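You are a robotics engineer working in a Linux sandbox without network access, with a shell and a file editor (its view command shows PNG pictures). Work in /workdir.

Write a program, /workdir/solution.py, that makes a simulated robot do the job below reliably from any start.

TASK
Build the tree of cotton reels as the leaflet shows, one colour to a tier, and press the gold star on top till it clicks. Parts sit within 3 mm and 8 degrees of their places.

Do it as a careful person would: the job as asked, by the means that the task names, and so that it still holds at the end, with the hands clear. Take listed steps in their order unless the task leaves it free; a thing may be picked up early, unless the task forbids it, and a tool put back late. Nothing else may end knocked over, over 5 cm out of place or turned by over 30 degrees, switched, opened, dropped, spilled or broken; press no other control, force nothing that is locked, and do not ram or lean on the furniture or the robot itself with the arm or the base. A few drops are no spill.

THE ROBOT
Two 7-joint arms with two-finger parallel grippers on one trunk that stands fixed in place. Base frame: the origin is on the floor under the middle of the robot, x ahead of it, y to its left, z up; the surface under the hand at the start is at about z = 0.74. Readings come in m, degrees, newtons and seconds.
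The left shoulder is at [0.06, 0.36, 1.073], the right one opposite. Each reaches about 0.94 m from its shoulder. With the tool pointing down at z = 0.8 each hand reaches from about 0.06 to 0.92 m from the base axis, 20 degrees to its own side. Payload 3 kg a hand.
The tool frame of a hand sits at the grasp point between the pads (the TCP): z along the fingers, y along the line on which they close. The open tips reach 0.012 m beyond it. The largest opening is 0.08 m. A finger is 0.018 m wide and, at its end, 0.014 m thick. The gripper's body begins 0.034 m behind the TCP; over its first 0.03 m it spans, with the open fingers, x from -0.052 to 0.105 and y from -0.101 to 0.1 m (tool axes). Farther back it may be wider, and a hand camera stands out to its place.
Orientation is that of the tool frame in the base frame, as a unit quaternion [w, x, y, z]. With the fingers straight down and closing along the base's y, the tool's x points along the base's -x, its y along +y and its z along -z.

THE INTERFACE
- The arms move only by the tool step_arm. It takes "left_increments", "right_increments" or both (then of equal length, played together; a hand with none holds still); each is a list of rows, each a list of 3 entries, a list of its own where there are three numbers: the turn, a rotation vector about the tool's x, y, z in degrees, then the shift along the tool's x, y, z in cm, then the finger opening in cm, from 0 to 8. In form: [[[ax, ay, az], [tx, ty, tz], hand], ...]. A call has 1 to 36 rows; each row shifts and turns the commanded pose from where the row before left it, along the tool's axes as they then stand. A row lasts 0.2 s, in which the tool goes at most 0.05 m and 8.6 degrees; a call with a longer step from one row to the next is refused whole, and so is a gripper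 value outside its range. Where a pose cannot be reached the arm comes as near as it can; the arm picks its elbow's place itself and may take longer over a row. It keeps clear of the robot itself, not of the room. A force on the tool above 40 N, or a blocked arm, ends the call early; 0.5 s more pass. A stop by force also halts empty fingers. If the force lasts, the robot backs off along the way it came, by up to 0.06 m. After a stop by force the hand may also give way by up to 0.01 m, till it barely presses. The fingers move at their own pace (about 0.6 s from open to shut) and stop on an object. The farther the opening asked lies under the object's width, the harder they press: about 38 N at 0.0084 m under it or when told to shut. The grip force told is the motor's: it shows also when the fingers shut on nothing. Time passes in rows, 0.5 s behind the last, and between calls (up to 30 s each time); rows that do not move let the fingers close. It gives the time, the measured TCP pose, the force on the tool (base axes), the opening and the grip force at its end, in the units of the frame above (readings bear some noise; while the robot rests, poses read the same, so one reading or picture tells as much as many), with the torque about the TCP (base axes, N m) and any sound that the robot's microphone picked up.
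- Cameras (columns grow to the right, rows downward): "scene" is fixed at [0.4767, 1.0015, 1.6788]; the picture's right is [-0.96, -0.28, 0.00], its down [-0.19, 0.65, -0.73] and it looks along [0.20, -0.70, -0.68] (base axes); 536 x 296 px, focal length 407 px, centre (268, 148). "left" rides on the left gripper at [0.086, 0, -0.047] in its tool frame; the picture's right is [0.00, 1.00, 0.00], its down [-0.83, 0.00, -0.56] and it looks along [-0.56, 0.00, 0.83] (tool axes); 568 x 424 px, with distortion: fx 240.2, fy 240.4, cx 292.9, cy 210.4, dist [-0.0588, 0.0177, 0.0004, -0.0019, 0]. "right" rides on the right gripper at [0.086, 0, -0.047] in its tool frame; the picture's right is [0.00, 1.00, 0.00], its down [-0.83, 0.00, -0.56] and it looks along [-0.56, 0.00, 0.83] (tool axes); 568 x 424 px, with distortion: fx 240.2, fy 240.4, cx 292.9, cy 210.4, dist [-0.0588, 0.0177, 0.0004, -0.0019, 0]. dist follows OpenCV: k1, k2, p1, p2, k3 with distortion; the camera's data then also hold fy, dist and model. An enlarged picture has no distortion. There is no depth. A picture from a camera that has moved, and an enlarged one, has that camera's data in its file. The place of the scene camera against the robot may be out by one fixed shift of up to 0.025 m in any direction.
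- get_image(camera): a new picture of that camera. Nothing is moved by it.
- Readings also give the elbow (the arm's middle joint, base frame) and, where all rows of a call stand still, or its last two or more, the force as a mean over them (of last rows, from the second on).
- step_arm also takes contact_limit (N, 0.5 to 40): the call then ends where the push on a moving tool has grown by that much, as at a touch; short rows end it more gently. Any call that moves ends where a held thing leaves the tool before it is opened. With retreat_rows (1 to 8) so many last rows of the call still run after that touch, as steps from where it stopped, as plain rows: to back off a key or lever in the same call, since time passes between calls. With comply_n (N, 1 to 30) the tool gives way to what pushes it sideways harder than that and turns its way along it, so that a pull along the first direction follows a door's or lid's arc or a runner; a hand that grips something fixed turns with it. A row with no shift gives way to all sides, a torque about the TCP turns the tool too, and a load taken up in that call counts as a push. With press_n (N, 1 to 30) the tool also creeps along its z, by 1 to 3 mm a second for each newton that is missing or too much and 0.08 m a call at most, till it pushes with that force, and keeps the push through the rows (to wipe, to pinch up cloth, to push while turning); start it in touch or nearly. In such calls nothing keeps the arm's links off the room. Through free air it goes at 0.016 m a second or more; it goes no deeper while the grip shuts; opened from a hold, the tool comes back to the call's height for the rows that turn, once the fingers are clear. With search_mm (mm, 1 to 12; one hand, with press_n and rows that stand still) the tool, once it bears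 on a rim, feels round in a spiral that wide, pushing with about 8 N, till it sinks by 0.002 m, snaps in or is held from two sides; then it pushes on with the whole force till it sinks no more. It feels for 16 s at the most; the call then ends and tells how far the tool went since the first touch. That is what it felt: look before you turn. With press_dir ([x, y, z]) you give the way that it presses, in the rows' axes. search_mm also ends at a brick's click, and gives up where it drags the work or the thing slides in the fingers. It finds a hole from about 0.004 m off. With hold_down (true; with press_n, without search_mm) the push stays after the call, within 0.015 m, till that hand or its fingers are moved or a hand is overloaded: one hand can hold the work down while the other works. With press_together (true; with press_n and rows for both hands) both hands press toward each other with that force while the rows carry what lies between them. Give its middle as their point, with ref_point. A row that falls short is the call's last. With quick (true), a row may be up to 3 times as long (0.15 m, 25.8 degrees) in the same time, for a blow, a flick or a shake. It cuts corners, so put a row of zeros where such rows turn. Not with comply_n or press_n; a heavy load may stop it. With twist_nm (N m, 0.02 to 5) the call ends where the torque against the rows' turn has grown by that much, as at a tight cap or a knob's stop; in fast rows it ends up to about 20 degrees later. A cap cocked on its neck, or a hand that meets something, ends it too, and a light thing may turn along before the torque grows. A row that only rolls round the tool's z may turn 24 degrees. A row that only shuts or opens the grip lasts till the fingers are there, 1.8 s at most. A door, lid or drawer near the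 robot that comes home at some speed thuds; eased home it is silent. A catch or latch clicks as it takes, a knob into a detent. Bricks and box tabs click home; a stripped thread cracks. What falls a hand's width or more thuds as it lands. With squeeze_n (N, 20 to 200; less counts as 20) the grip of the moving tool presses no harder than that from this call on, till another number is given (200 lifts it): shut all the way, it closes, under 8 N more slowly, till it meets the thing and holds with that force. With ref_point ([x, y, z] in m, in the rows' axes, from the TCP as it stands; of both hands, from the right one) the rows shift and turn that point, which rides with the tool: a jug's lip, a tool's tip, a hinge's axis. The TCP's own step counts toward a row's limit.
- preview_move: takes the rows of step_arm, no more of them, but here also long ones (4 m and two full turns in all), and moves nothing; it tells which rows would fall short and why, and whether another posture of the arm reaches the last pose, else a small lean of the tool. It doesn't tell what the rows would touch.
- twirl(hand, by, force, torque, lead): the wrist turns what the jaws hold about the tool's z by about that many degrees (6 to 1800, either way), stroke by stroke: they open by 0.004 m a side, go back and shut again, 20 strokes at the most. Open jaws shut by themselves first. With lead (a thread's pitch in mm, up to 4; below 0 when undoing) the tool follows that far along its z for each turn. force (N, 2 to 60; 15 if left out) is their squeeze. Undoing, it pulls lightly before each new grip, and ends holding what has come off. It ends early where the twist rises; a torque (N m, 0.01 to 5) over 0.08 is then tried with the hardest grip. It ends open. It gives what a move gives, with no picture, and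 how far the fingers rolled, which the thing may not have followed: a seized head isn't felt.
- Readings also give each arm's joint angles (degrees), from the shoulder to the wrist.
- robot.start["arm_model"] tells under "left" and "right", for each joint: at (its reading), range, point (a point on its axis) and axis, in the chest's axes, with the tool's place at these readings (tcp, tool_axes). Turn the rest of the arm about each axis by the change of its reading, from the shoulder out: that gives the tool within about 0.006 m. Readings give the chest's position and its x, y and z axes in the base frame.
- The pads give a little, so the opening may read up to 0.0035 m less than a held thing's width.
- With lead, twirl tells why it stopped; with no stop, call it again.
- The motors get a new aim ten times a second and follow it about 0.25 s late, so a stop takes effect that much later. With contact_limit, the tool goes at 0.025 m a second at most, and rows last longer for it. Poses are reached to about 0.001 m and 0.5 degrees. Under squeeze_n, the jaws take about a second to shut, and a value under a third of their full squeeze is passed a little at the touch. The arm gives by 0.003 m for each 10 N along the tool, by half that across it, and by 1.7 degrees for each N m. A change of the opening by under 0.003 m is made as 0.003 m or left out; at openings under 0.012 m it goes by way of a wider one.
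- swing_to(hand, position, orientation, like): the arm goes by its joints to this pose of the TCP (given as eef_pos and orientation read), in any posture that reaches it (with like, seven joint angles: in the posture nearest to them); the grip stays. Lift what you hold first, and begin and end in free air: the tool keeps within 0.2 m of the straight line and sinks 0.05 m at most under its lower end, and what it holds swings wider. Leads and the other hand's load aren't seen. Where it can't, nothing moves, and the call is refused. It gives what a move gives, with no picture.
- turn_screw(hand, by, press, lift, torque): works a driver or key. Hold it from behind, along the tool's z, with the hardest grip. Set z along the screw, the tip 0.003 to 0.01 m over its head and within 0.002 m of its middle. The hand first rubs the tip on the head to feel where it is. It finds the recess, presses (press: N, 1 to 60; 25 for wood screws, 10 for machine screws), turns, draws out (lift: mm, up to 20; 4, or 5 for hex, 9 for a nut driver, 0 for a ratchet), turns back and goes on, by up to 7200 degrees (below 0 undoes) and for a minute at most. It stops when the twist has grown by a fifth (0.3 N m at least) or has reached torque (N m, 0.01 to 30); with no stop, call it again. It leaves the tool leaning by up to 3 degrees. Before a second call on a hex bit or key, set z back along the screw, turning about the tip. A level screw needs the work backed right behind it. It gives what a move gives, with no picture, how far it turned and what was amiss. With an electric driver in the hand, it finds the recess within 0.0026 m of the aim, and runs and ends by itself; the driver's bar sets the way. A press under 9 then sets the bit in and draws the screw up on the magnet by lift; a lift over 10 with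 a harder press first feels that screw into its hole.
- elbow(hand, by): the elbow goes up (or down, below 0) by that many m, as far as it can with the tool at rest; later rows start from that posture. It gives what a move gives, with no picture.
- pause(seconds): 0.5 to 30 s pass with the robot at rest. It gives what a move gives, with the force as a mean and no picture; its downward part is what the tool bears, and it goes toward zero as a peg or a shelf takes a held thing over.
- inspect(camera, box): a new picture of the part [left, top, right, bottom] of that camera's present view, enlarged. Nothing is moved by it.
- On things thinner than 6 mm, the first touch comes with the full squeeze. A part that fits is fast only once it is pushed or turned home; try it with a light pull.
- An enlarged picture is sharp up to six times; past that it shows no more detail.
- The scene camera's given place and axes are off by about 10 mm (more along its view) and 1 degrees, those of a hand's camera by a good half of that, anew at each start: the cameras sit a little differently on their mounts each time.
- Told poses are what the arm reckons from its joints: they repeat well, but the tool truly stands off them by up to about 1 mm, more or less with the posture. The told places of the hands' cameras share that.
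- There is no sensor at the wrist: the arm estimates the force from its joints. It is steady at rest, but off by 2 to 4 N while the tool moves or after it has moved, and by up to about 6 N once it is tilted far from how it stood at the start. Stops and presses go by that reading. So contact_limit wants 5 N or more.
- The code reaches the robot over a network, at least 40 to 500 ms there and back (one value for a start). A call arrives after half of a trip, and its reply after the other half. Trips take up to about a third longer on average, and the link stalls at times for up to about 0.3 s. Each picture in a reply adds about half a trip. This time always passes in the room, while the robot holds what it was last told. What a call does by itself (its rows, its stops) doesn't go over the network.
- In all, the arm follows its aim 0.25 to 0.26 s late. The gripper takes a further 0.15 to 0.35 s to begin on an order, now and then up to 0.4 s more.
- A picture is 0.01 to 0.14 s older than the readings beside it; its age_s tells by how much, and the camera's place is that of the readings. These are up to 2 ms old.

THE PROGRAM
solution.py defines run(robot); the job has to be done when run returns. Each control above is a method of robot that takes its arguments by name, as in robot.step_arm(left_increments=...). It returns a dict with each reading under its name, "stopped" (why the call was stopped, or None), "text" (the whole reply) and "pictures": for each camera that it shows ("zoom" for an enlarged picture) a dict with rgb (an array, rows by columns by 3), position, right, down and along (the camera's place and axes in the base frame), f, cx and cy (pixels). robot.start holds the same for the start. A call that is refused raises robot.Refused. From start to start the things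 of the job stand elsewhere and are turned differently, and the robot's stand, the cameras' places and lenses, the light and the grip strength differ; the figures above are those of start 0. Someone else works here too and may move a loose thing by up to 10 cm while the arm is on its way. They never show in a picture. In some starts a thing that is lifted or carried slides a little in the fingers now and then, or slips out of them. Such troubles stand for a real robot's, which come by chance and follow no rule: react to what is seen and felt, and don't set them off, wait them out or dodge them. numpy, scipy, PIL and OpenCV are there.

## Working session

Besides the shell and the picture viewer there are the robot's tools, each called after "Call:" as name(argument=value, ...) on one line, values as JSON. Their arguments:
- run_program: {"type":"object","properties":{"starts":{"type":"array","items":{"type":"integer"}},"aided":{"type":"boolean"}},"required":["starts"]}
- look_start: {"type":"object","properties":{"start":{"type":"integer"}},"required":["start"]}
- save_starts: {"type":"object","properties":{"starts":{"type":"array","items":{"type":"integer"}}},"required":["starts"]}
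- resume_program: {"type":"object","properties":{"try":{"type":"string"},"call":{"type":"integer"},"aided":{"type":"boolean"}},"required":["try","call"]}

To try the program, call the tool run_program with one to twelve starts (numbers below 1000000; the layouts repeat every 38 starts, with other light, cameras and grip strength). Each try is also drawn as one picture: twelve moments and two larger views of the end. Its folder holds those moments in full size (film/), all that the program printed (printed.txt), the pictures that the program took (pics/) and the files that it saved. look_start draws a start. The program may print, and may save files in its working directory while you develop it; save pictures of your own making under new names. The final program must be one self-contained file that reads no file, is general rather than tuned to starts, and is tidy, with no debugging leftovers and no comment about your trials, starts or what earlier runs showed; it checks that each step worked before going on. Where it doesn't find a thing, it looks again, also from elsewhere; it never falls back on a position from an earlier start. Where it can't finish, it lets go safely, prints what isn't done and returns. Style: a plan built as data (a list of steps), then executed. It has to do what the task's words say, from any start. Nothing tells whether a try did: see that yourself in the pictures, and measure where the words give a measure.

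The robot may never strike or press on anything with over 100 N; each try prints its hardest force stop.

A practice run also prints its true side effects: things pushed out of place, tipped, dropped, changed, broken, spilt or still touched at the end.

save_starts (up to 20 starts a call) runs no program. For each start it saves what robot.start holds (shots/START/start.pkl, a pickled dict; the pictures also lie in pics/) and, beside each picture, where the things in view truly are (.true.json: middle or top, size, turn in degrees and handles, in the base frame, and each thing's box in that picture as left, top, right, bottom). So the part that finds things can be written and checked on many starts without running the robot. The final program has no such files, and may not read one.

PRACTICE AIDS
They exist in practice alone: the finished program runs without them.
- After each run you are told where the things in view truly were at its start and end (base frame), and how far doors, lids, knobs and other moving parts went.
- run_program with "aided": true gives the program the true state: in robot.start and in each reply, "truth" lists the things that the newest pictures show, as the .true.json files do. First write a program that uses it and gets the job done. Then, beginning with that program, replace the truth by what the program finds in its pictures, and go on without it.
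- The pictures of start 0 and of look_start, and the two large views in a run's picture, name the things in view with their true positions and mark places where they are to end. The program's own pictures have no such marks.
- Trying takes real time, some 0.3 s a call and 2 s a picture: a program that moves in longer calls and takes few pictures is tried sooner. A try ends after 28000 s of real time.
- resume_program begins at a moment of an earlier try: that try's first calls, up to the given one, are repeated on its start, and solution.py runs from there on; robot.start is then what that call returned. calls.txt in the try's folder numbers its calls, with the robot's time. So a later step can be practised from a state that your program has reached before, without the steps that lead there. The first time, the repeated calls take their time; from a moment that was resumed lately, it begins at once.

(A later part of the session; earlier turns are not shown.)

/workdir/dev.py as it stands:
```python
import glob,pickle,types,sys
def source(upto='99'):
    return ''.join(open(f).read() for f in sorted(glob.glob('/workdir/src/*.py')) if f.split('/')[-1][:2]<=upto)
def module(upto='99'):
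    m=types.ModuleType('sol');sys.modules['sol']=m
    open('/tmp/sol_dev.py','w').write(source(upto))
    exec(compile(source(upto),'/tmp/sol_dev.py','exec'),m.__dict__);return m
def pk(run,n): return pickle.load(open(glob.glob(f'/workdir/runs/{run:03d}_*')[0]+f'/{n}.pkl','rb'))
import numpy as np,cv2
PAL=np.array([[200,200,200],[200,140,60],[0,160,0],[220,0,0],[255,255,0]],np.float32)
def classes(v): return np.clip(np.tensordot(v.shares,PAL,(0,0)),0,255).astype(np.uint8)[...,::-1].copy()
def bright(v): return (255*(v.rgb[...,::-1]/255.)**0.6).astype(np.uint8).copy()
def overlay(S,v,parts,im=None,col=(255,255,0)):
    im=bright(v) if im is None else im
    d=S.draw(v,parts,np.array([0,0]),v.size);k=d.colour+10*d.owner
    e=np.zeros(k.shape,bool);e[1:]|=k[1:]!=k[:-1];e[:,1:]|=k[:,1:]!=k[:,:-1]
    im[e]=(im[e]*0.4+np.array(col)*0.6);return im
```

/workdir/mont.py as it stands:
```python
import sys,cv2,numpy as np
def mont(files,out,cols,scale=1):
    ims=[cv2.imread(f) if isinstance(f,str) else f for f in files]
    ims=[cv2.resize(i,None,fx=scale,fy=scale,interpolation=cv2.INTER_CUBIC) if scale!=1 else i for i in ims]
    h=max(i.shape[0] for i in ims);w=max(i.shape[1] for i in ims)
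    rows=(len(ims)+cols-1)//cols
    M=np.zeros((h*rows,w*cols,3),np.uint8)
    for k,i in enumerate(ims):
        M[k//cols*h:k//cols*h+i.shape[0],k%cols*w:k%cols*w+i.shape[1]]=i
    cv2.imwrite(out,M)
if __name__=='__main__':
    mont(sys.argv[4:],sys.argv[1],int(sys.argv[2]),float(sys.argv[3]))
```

View /workdir/v/a.png

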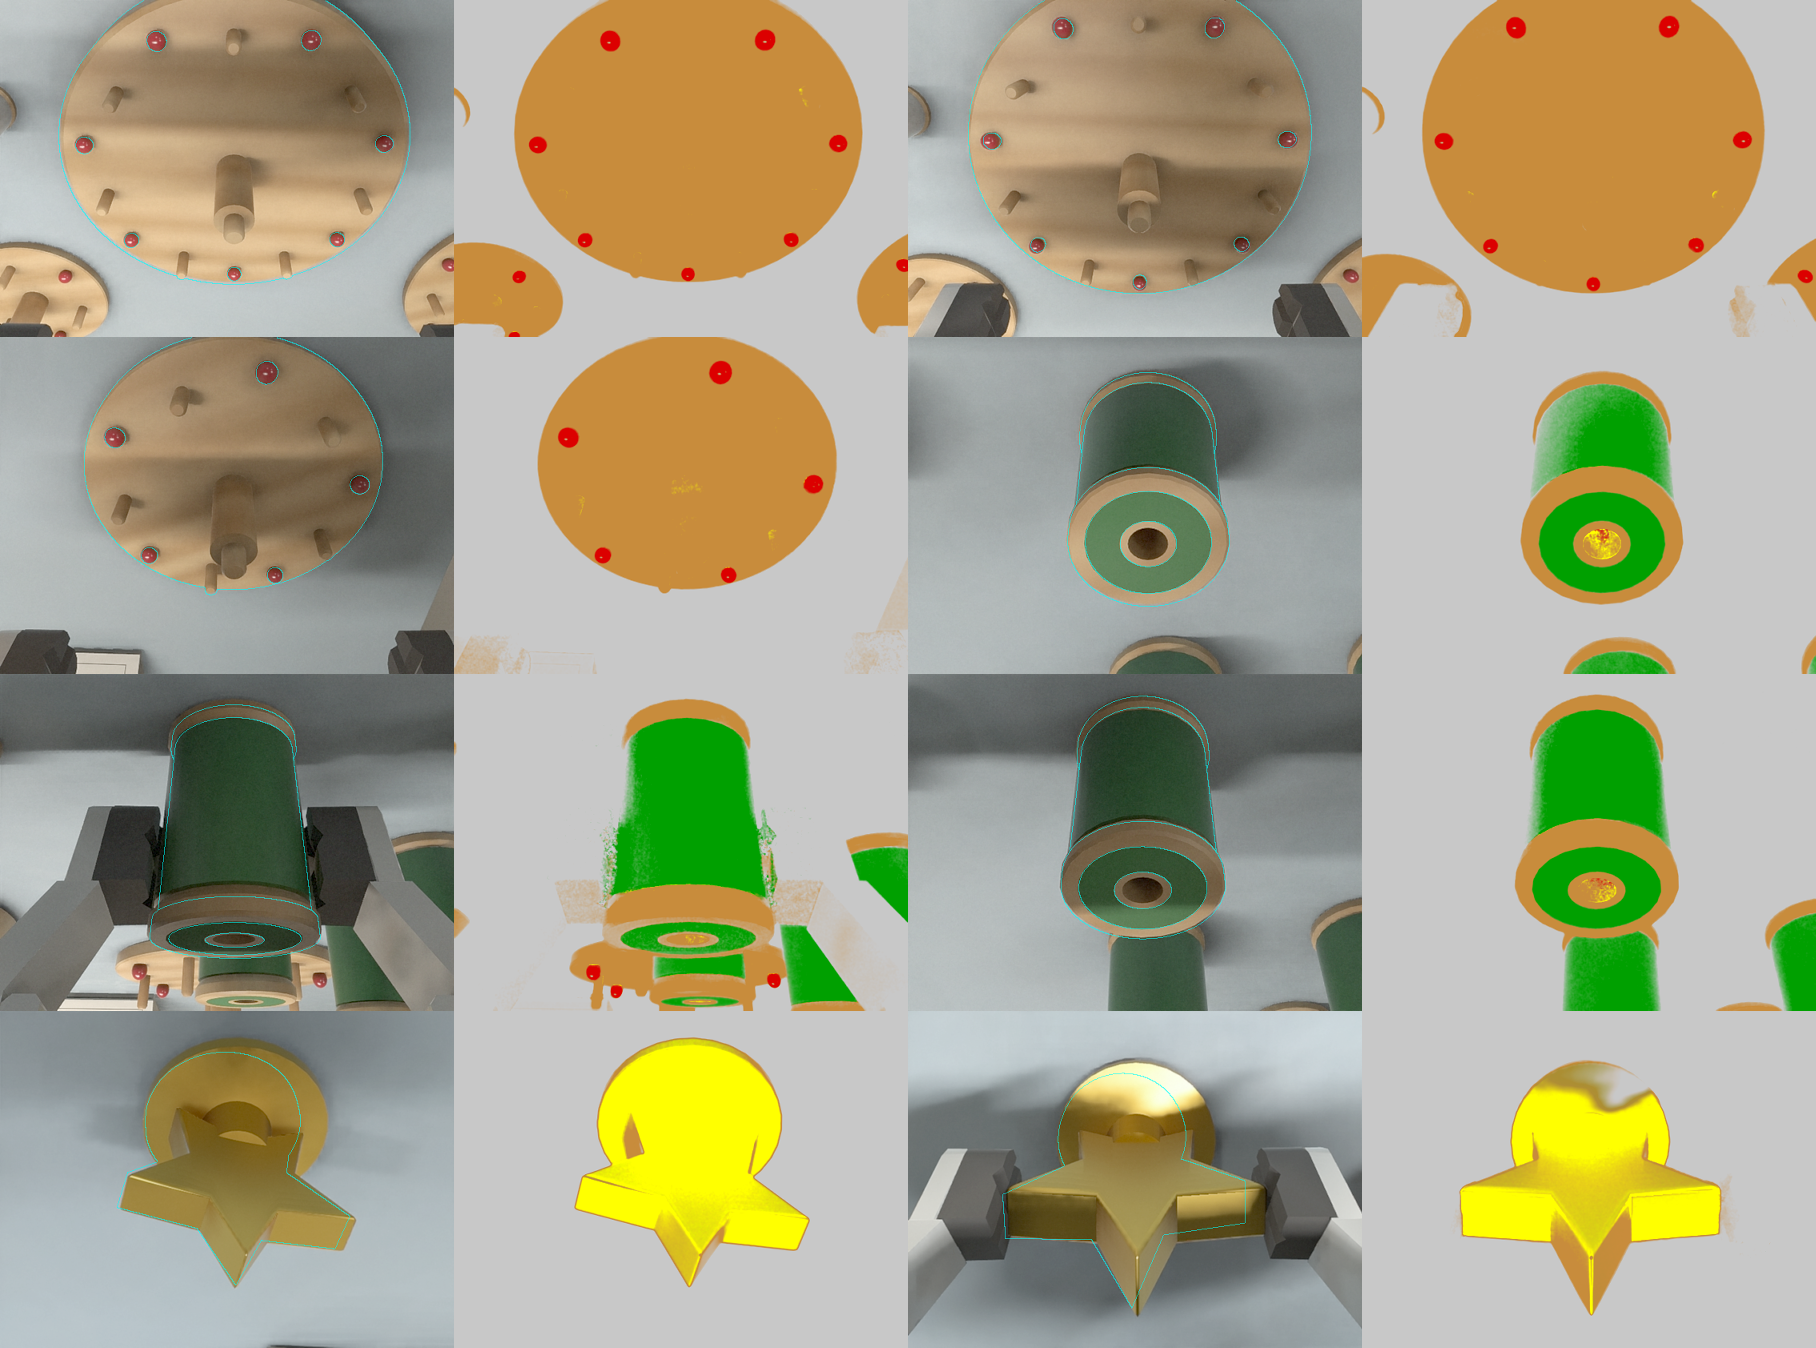

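```bash
cd /workdir && ls && wc -l src/*.py dev.py && cat src/10_head.py src/20_parts.py
```

```text
ba0.py
chroma.py
dev.py
geo.py
hm.py
lib0.py
lib1.py
lib2.py
mont.py
pics
runs
shots
solution.py
src
start0
t1.py
v
x0.pkl
   84 src/10_head.py
  132 src/20_parts.py
  189 src/30_vision.py
   17 dev.py
  422 total
"""Builds the tree of cotton reels that the leaflet shows and presses the star on top.

The job is a list of steps (see make_plan). Parts are found by drawing models of them into the
hand cameras' pictures and fitting the drawn edges to the seen ones. Grasps are chosen against a
model of the hand, the arm's reach and everything that stands on the table.

Lengths are in metres, angles in degrees and forces in newtons, in the robot's base frame.
"""
from collections import namedtuple
from dataclasses import dataclass, field, replace

import cv2
import numpy as np
from scipy import ndimage
from scipy.optimize import least_squares
from scipy.spatial.transform import Rotation

UP = np.array([0.0, 0.0, 1.0])


class Trouble(Exception):
    """A move or a look did not come out as it should."""


# ---------------------------------------------------------------------------------------------
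# Poses
# ---------------------------------------------------------------------------------------------

def turn(axis, degrees):
    return Rotation.from_euler(axis, degrees, degrees=True).as_matrix()


def wrap(angle, period=360.0):
    return (angle + period / 2) % period - period / 2


def bearing(vector):
    return np.degrees(np.arctan2(vector[1], vector[0]))


def level(degrees):
    """The level unit vector with that bearing."""
    return np.array([np.cos(np.radians(degrees)), np.sin(np.radians(degrees)), 0.0])


def apart(a, b):
    """The distance between two points as seen from above."""
    return float(np.hypot(a[0] - b[0], a[1] - b[1]))


@dataclass(frozen=True, eq=False)
class Pose:
    p: np.ndarray
    R: np.ndarray = field(default_factory=lambda: np.eye(3))

    def __matmul__(self, other):
        return Pose(self.apply(other.p), self.R @ other.R)

    def apply(self, points):
        return np.asarray(points) @ self.R.T + self.p

    def inverse(self):
        return Pose(-self.R.T @ self.p, self.R.T)

    def shifted(self, shift):
        return Pose(self.p + shift, self.R)

    def nudged(self, by):
        """Shifted by by[:3] and turned by the rotation vector by[3:], both in its own axes."""
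        return self @ Pose(np.asarray(by[:3]), Rotation.from_rotvec(by[3:], degrees=True).as_matrix())

    @property
    def yaw(self):
        return bearing(self.R[:, 0])

    @property
    def lean(self):
        return float(np.degrees(np.arccos(np.clip(self.R[2, 2], -1, 1))))


def upright(x, y, z, yaw=0.0):
    return Pose(np.array([x, y, z], float), turn("z", yaw))


# ---------------------------------------------------------------------------------------------
# The parts of the kit. A part's frame lies in the middle of its underside, with z up its axis.
# ---------------------------------------------------------------------------------------------

COLOURS = ("white", "wood", "green", "red", "gold")
WHITE, WOOD, GREEN, RED, GOLD, UNKNOWN = range(6)


class Cylinder:
    def __init__(self, colour, radius, bottom, top, at=(0.0, 0.0)):
        self.colour, self.radius, self.bottom, self.top = colour, radius, bottom, top
        self.at = np.array([at[0], at[1], 0.0])
        self.corners = self.at + [[x, y, z] for x in (-radius, radius) for y in (-radius, radius)
                                  for z in (bottom, top)]

    def span(self, origin, rays):
        """How far along each ray it enters and leaves the solid."""
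        near, far = _round_span((origin - self.at)[:2], rays[..., :2], self.radius)
        low, high = (self.bottom - origin[2]) / rays[..., 2], (self.top - origin[2]) / rays[..., 2]
        return np.maximum(near, np.minimum(low, high)), np.minimum(far, np.maximum(low, high))


class Ball:
    def __init__(self, colour, radius, at):
        self.colour, self.radius, self.at = colour, radius, at
        self.corners = at + radius * np.array([[x, y, z] for x in (-1, 1) for y in (-1, 1) for z in (-1, 1)])

    def span(self, origin, rays):
        return _round_span(origin - self.at, rays, self.radius)


class Prism:
    """A convex outline of (y, z) points, drawn out along x."""

    def __init__(self, colour, outline, half_depth):
        self.colour = colour
        flat = np.insert(np.array(outline, float), 0, 0.0, axis=1)
        normals = np.cross(np.roll(flat, -1, axis=0) - flat, [1, 0, 0])
        normals *= np.sign(np.sum(normals * (flat - flat.mean(axis=0)), axis=1))[:, None]
        self.normals = np.vstack([normals, [[1, 0, 0], [-1, 0, 0]]])
        self.limits = np.r_[np.sum(normals * flat, axis=1), half_depth, half_depth]
        self.corners = np.vstack([flat + [side * half_depth, 0, 0] for side in (-1, 1)])

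    def span(self, origin, rays):
        rate = rays @ self.normals.T
        far = (self.limits - self.normals @ origin) / rate
        return np.where(rate < 0, far, -np.inf).max(axis=-1), np.where(rate > 0, far, np.inf).min(axis=-1)


def _round_span(origin, rays, radius):
    a, b = np.sum(rays * rays, axis=-1), rays @ origin
    root = np.sqrt(b * b - a * (origin @ origin - radius * radius))
    return (-b - root) / a, (-b + root) / a


@dataclass(frozen=True, eq=False)
class Shape:
    name: str
    solids: tuple
    radius: float
    height: float
    grip_width: float = 0.0
    grip_heights: tuple = ()   # where the pads may take it, the best first
    period: float = 0.0        # the turn after which it looks the same; 0 for a reel
    deck: float = 0.0          # the height of the face on which reels stand
    pegs: tuple = ()
    beads: tuple = ()


REEL_RADIUS, REEL_HEIGHT, FLANGE = 0.016, 0.044, 0.003
PEG_RADIUS, PEG_HEIGHT = 0.0032, 0.018
POST_RADIUS, POST_HEIGHT = 0.010, 0.045
SPIGOT_RADIUS, SPIGOT_HEIGHT = 0.005, 0.012
BEAD_RADIUS, BEAD_HEIGHT = 0.0045, 0.0035
LABEL_INNER, LABEL_OUTER, BORE = 0.0056, 0.0125, 0.004


def reel_shape(colour):
    film = 0.00002
    return Shape(f"{COLOURS[colour]} reel", (
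        Cylinder(WOOD, REEL_RADIUS, 0.0, FLANGE),
        Cylinder(WOOD, REEL_RADIUS, REEL_HEIGHT - FLANGE, REEL_HEIGHT),
        Cylinder(colour, 0.015, FLANGE, REEL_HEIGHT - FLANGE),
        Cylinder(colour, LABEL_OUTER, -film, REEL_HEIGHT + film),
        Cylinder(WOOD, LABEL_INNER, -2 * film, REEL_HEIGHT + 2 * film),
    ), REEL_RADIUS, REEL_HEIGHT, 2 * REEL_RADIUS, (0.033, 0.037))


def disc_shape(name, radius, deck, count, peg_ring, bead_ring):
    """A round board with a post, and a ring of pegs with beads between. One peg lies along -x."""
    period = 360 / count
    pegs = tuple(peg_ring * level(180 + period * i) + deck * UP for i in range(count))
    beads = tuple(bead_ring * level(period * i) + (deck + BEAD_HEIGHT) * UP for i in range(count))
    shoulder = deck + POST_HEIGHT
    solids = (Cylinder(WOOD, radius, 0.0, deck - 0.001),
              Cylinder(WOOD, radius - 0.001, 0.0, deck),
              Cylinder(WOOD, POST_RADIUS, deck, shoulder),
              Cylinder(WOOD, SPIGOT_RADIUS, shoulder, shoulder + SPIGOT_HEIGHT),
              *(Cylinder(WOOD, PEG_RADIUS, deck, deck + PEG_HEIGHT, peg) for peg in pegs),
              *(Ball(RED, BEAD_RADIUS, bead) for bead in beads))
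    return Shape(name, solids, radius, shoulder + SPIGOT_HEIGHT, 2 * POST_RADIUS,
                 (shoulder - 0.010, shoulder - 0.005), period, deck, pegs, beads)


def star_shape(outer=0.0305, inner=0.0145, half_depth=0.0055, middle=0.0335, foot=0.022, foot_top=0.004, neck=0.008, neck_top=0.018):
    """A five-pointed plate that faces along x, on a neck and a round foot."""

    def point(radius, angle):
        return radius * np.sin(np.radians(angle)), middle + radius * np.cos(np.radians(angle))

    arms = [Prism(GOLD, [point(0, 0), point(inner, a - 36), point(outer, a), point(inner, a + 36)], half_depth)
            for a in range(0, 360, 72)]
    solids = (Cylinder(GOLD, foot, 0.0, foot_top), Cylinder(GOLD, neck, foot_top, neck_top), *arms)
    half_width, side_height = point(outer, 72)
    return Shape("star", solids, half_width, middle + outer, 2 * half_width, (side_height + 0.002,), 180.0)


REELS = {colour: reel_shape(colour) for colour in (GREEN, RED, WHITE)}
BASE = disc_shape("base", 0.098, 0.022, 7, 0.076, 0.083)
LARGE_TIER = disc_shape("large tier", 0.075, 0.008, 5, 0.056, 0.063)
SMALL_TIER = disc_shape("small tier", 0.055, 0.008, 3, 0.036, 0.043)
STAR = star_shape()


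@dataclass(eq=False)
class Part:
    shape: Shape
    pose: Pose
    on: "Part | None" = None   # the disc on which it has been seated
    socket: int = -1           # the number of its peg there, or -1 for the post
```

```bash
cd /workdir && cat src/30_vision.py dev.py t1.py
```

```text
# ---------------------------------------------------------------------------------------------
# Pictures
# ---------------------------------------------------------------------------------------------

WOOD_TINT = np.array([0.25, -0.42])


class View:
    """A picture without distortion, the camera's pose, and how much of each colour a pixel has."""

    def __init__(self, picture, mount=np.zeros(6), cast=np.zeros(2)):
        self.rgb, self.f = picture["rgb"], picture["f"]
        self.centre = np.array([picture["cx"], picture["cy"]]) - 0.5
        self.size = np.array(self.rgb.shape[1::-1])
        if "dist" in picture:
            lens = np.array([[self.f, 0, self.centre[0]], [0, picture["fy"], self.centre[1]], [0, 0, 1]])
            pinhole = np.array([[self.f, 0, self.centre[0]], [0, self.f, self.centre[1]], [0, 0, 1]])
            maps = cv2.initUndistortRectifyMap(lens, np.array(picture["dist"]), None, pinhole,
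                                               self.rgb.shape[1::-1], cv2.CV_32FC1)
            self.rgb = cv2.remap(self.rgb, *maps, cv2.INTER_CUBIC, borderMode=cv2.BORDER_REPLICATE)
        axes = np.array([picture["right"], picture["down"], picture["along"]]).T
        self.told = Pose(np.array(picture["position"]), Rotation.from_matrix(axes).as_matrix())
        self.pose = self.told.nudged(mount)
        self.log = np.log(cv2.GaussianBlur(self.rgb.astype(np.float32), (0, 0), 0.7) + 3)
        self.tint = self.log[..., ::2] - self.log[..., 1:2] - cast.astype(np.float32)
        self.shares = self._colour_shares()

    def _colour_shares(self):
        def rises(value, at, width):
            return np.clip((value - at) / width + 0.5, 0, 1)

        red_by_green, blue_by_green = self.tint[..., 0], self.tint[..., 1]
        red = rises(red_by_green + 0.5 * blue_by_green, 0.45, 0.5) * rises(red_by_green, 0.3, 0.2)
        green = rises(-red_by_green - 0.6 * blue_by_green, 0.45, 0.6) * rises(-red_by_green, -0.05, 0.3)
        warm = rises(red_by_green - blue_by_green, 0.35, 0.4) * (1 - red) * (1 - green)
        gold = warm * rises(-blue_by_green, 0.85, 0.4)
        wood = warm - gold
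        return np.stack([np.clip(1 - red - green - warm, 0, 1), wood, green, red, gold])

    def project(self, points, pose=None):
        """The pixels at which points appear."""
        local = (pose or self.pose).inverse().apply(points)
        return local[..., :2] / np.maximum(local[..., 2:], 1e-3) * self.f + self.centre

    def rays(self, pixels):
        """The directions of pixels, scaled to go one unit along the camera's view."""
        flat = (pixels - self.centre) / self.f
        return np.concatenate([flat, np.ones_like(flat[..., :1])], axis=-1) @ self.pose.R.T

    def on_plane(self, pixels, z):
        rays = self.rays(np.asarray(pixels, float))
        return self.pose.p + rays * (z - self.pose.p[2]) / rays[..., 2:]

    def shows(self, points, margin=0):
        pixels = self.project(points)
        return np.all((pixels >= margin) & (pixels <= self.size - 1 - margin), axis=-1)

    def scale(self, point):
        """Pixels to a metre at that point."""
        return self.f / max((point - self.pose.p) @ self.pose.R[:, 2], 0.02)

    def box(self, points, margin=0):
        """The corners of the part of the picture that holds the points."""
        pixels = self.project(points)
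        low = np.clip(np.floor(pixels.min(axis=0)) - margin, 0, self.size)
        high = np.clip(np.ceil(pixels.max(axis=0)) + 1 + margin, 0, self.size)
        return low.astype(int), high.astype(int)


def sample(image, pixels):
    pixels = pixels.astype(np.float32)
    return cv2.remap(image, pixels[..., 0], pixels[..., 1], cv2.INTER_LINEAR, borderMode=cv2.BORDER_REPLICATE)


def corners(part):
    return part.pose.apply(np.vstack([solid.corners for solid in part.shape.solids]))


Drawing = namedtuple("Drawing", "low colour owner depth")


def draw(view, parts, low, high):
    """Ray-casts the parts into a window of the view: each pixel's colour, part number and depth."""
    pixels = np.stack(np.meshgrid(np.arange(low[0], high[0]), np.arange(low[1], high[1])), axis=-1)
    rays = view.rays(pixels)
    depth = np.full(pixels.shape[:2], np.inf)
    colour, owner = np.full(depth.shape, WHITE), np.full(depth.shape, -1)
    with np.errstate(invalid="ignore", divide="ignore"):
        for number, part in enumerate(parts):
            origin = part.pose.inverse().apply(view.pose.p)
            for solid in part.shape.solids:
                a, b = (np.clip(corner, low, high) - low for corner in view.box(part.pose.apply(solid.corners)))
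                if np.any(a == b):
                    continue
                window = np.s_[a[1]:b[1], a[0]:b[0]]
                near, far = solid.span(origin, rays[window] @ part.pose.R)
                hit = (near < far) & (near > 0) & (near < depth[window])
                depth[window][hit], colour[window][hit], owner[window][hit] = near[hit], solid.colour, number
    return Drawing(low, colour, owner, depth)


Edges = namedtuple("Edges", "points normals colours")


def model_edges(view, part, others, most=220):
    """Points on the part, in its frame, where a patch of one of its colours ends in this view."""
    low, high = view.box(corners(part), margin=4)
    found = [Edges(np.zeros((0, 3)), np.zeros((0, 2)), np.zeros(0, int))]
    if np.any(high - low < 6):
        return found[0]
    drawn = draw(view, [part, *others], low, high)
    for colour in {solid.colour for solid in part.shape.solids} - {WHITE}:
        patch = drawn.colour == colour
        slope = np.gradient(cv2.GaussianBlur(patch.astype(np.float32), (0, 0), 1.2))
        pixels, depths, normals = [], [], []
        for step in ((0, 1), (1, 0)):
            ay, ax = np.nonzero(np.diff(patch, axis=step[0]))
            by, bx = ay + step[1], ax + step[0]
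            in_front = drawn.depth[ay, ax] < drawn.depth[by, bx]
            owner = np.where(in_front, drawn.owner[ay, ax], drawn.owner[by, bx])
            normal = -np.c_[slope[1][ay, ax] + slope[1][by, bx], slope[0][ay, ax] + slope[0][by, bx]]
            length = np.linalg.norm(normal, axis=1)
            keep = (owner == 0) & (length > 0.3) & (drawn.colour[ay, ax] != UNKNOWN) & (drawn.colour[by, bx] != UNKNOWN)
            pixels.append(np.c_[ax + bx, ay + by][keep] / 2 + low)
            depths.append(np.minimum(drawn.depth[ay, ax], drawn.depth[by, bx])[keep])
            normals.append(normal[keep] / length[keep, None])
        pixels, depths, normals = (np.concatenate(each) for each in (pixels, depths, normals))
        chosen = np.random.default_rng(0).permutation(len(pixels))[:most]
        points = view.pose.p + view.rays(pixels[chosen]) * depths[chosen, None]
        found.append(Edges(part.pose.inverse().apply(points), normals[chosen], np.full(len(chosen), colour)))
    return Edges(*(np.concatenate(each) for each in zip(*found)))


def match_edges(view, pose, edges, reach):
    """Looks across each edge, up to reach pixels, for its colour's end: the pixels, and which were found."""
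    pixels = view.project(pose.apply(edges.points))
    side = 5
    steps = np.arange(-int(2 * reach) - side - 1, int(2 * reach) + side + 2) / 2
    profile = np.zeros((len(pixels), len(steps)), np.float32)
    for colour in np.unique(edges.colours):
        mine = edges.colours == colour
        profile[mine] = sample(view.shares[colour], pixels[mine, None] + edges.normals[mine, None] * steps[:, None])
    kernel = np.r_[np.ones(side), 0, -np.ones(side)] / side
    fall = ndimage.correlate1d(profile, kernel, axis=1)[:, side:-side]
    steps = steps[side:-side]
    peaks = (fall[:, 1:-1] >= fall[:, :-2]) & (fall[:, 1:-1] >= fall[:, 2:]) & (fall[:, 1:-1] > 0.2)
    best = 1 + np.argmax(peaks * fall[:, 1:-1] * (1 - 0.5 * np.abs(steps[1:-1]) / reach), axis=1)
    before, at, after = (fall[np.arange(len(best)), best + i] for i in (-1, 0, 1))
    offset = steps[best] + np.clip(0.25 * (after - before) / np.maximum(2 * at - before - after, 1e-4), -0.25, 0.25)
    return pixels + edges.normals * offset[:, None], peaks.any(axis=1) & view.shows(pose.apply(edges.points), 2)


def edge_gaps(view, pose, edges, seen, camera=None):
    """By how many pixels each edge of a part at that pose misses the edge that was seen."""
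    return np.sum((view.project(pose.apply(edges.points), camera) - seen) * edges.normals, axis=1)


Fit = namedtuple("Fit", "pose score edges seen")


def fit(view, part, others, freedom, reach=0.004, pivot=None):
    """Moves a part's model onto its picture. The score is the share of its edges that then match.

    freedom tells how far it may well be off: along and about the axes of pivot (its own pose).
    """
    pivot = pivot or part.pose
    rest, freedom = pivot.inverse() @ part.pose, np.array(freedom, float)
    scale = view.scale(part.pose.p)
    close = max(1.0, 0.0004 * scale)
    change, pose = np.zeros(6), part.pose
    for number, share in enumerate((1.0, 0.7, 0.4, 0.2, 0.0, 0.0)):
        if number in (0, 3, 5):
            edges = model_edges(view, replace(part, pose=pose), others)
            if len(edges.points) < 12:
                return Fit(pose, 0.0, None, None)
        span = max(2 * close, share * reach * scale)
        seen, found = match_edges(view, pose, edges, span)
        for _ in range(4):
            trials = [change] + [change + 1e-3 * unit for unit in np.eye(6)]
            gaps, *moved = (edge_gaps(view, pivot.nudged(trial * freedom) @ rest, edges, seen)[found] for trial in trials)
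            slopes = (np.array(moved) - gaps) * 1e3
            weights = 0.1 / close ** 2 / (1 + (gaps / (0.3 * span)) ** 2)
            change = change - np.linalg.solve(slopes * weights @ slopes.T + np.eye(6), slopes @ (weights * gaps) + change)
        pose = pivot.nudged(change * freedom) @ rest
    good = found & (np.abs(edge_gaps(view, pose, edges, seen)) < close)
    shares = [good[edges.colours == colour].mean() for colour in np.unique(edges.colours)]
    return Fit(pose, float(np.mean(shares)), Edges(*(each[good] for each in edges)), seen[good])


import glob,pickle,types,sys
def source(upto='99'):
    return ''.join(open(f).read() for f in sorted(glob.glob('/workdir/src/*.py')) if f.split('/')[-1][:2]<=upto)
def module(upto='99'):
    m=types.ModuleType('sol');sys.modules['sol']=m
    open('/tmp/sol_dev.py','w').write(source(upto))
    exec(compile(source(upto),'/tmp/sol_dev.py','exec'),m.__dict__);return m
def pk(run,n): return pickle.load(open(glob.glob(f'/workdir/runs/{run:03d}_*')[0]+f'/{n}.pkl','rb'))
import numpy as np,cv2
PAL=np.array([[200,200,200],[200,140,60],[0,160,0],[220,0,0],[255,255,0]],np.float32)
def classes(v): return np.clip(np.tensordot(v.shares,PAL,(0,0)),0,255).astype(np.uint8)[...,::-1].copy()
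def bright(v): return (255*(v.rgb[...,::-1]/255.)**0.6).astype(np.uint8).copy()
def overlay(S,v,parts,im=None,col=(255,255,0)):
    im=bright(v) if im is None else im
    d=S.draw(v,parts,np.array([0,0]),v.size);k=d.colour+10*d.owner
    e=np.zeros(k.shape,bool);e[1:]|=k[1:]!=k[:-1];e[:,1:]|=k[:,1:]!=k[:,:-1]
    im[e]=(im[e]*0.4+np.array(col)*0.6);return im
from dev import *
from mont import mont
import time
S=module();np.set_printoptions(precision=4,suppress=True,linewidth=150)
x=pickle.load(open('x0.pkl','rb'));mount=np.r_[x[:3],np.degrees(x[3:6])]
ims=[]
for run,n,part in [(7,'bz0',S.Part(S.BASE,S.upright(.749,.122,.74,1))),(7,'bz9',S.Part(S.BASE,S.upright(.745,.122,.74,-1))),(7,'lz0',S.Part(S.LARGE_TIER,S.upright(.869,.325,.74,23))),(7,'gz0',S.Part(S.REELS[S.GREEN],S.upright(.601,.327,.74))),(8,'gripz0',S.Part(S.REELS[S.GREEN],S.upright(.601,.327,.74))),(8,'prez0',S.Part(S.REELS[S.GREEN],S.upright(.601,.327,.74))),(7,'sz0',S.Part(S.STAR,S.upright(.897,-.175,.74,-14))),(9,'Tgripz',S.Part(S.STAR,S.upright(.897,-.175,.74,-14)))]:
    v=S.View(pk(run,n)[0],mount if n[0] not in 'sT' else np.zeros(6));t=time.time()
    f=S.fit(v,part,[],[.005,.005,.005,3,3,5]);print(n,f.pose.p,round(f.pose.yaw,2),round(f.pose.lean,2),f.score,time.time()-t)
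    part.pose=f.pose;ims+=[overlay(S,v,[part]),classes(v)]
mont(ims,'v/a.png',4,0.8)
```

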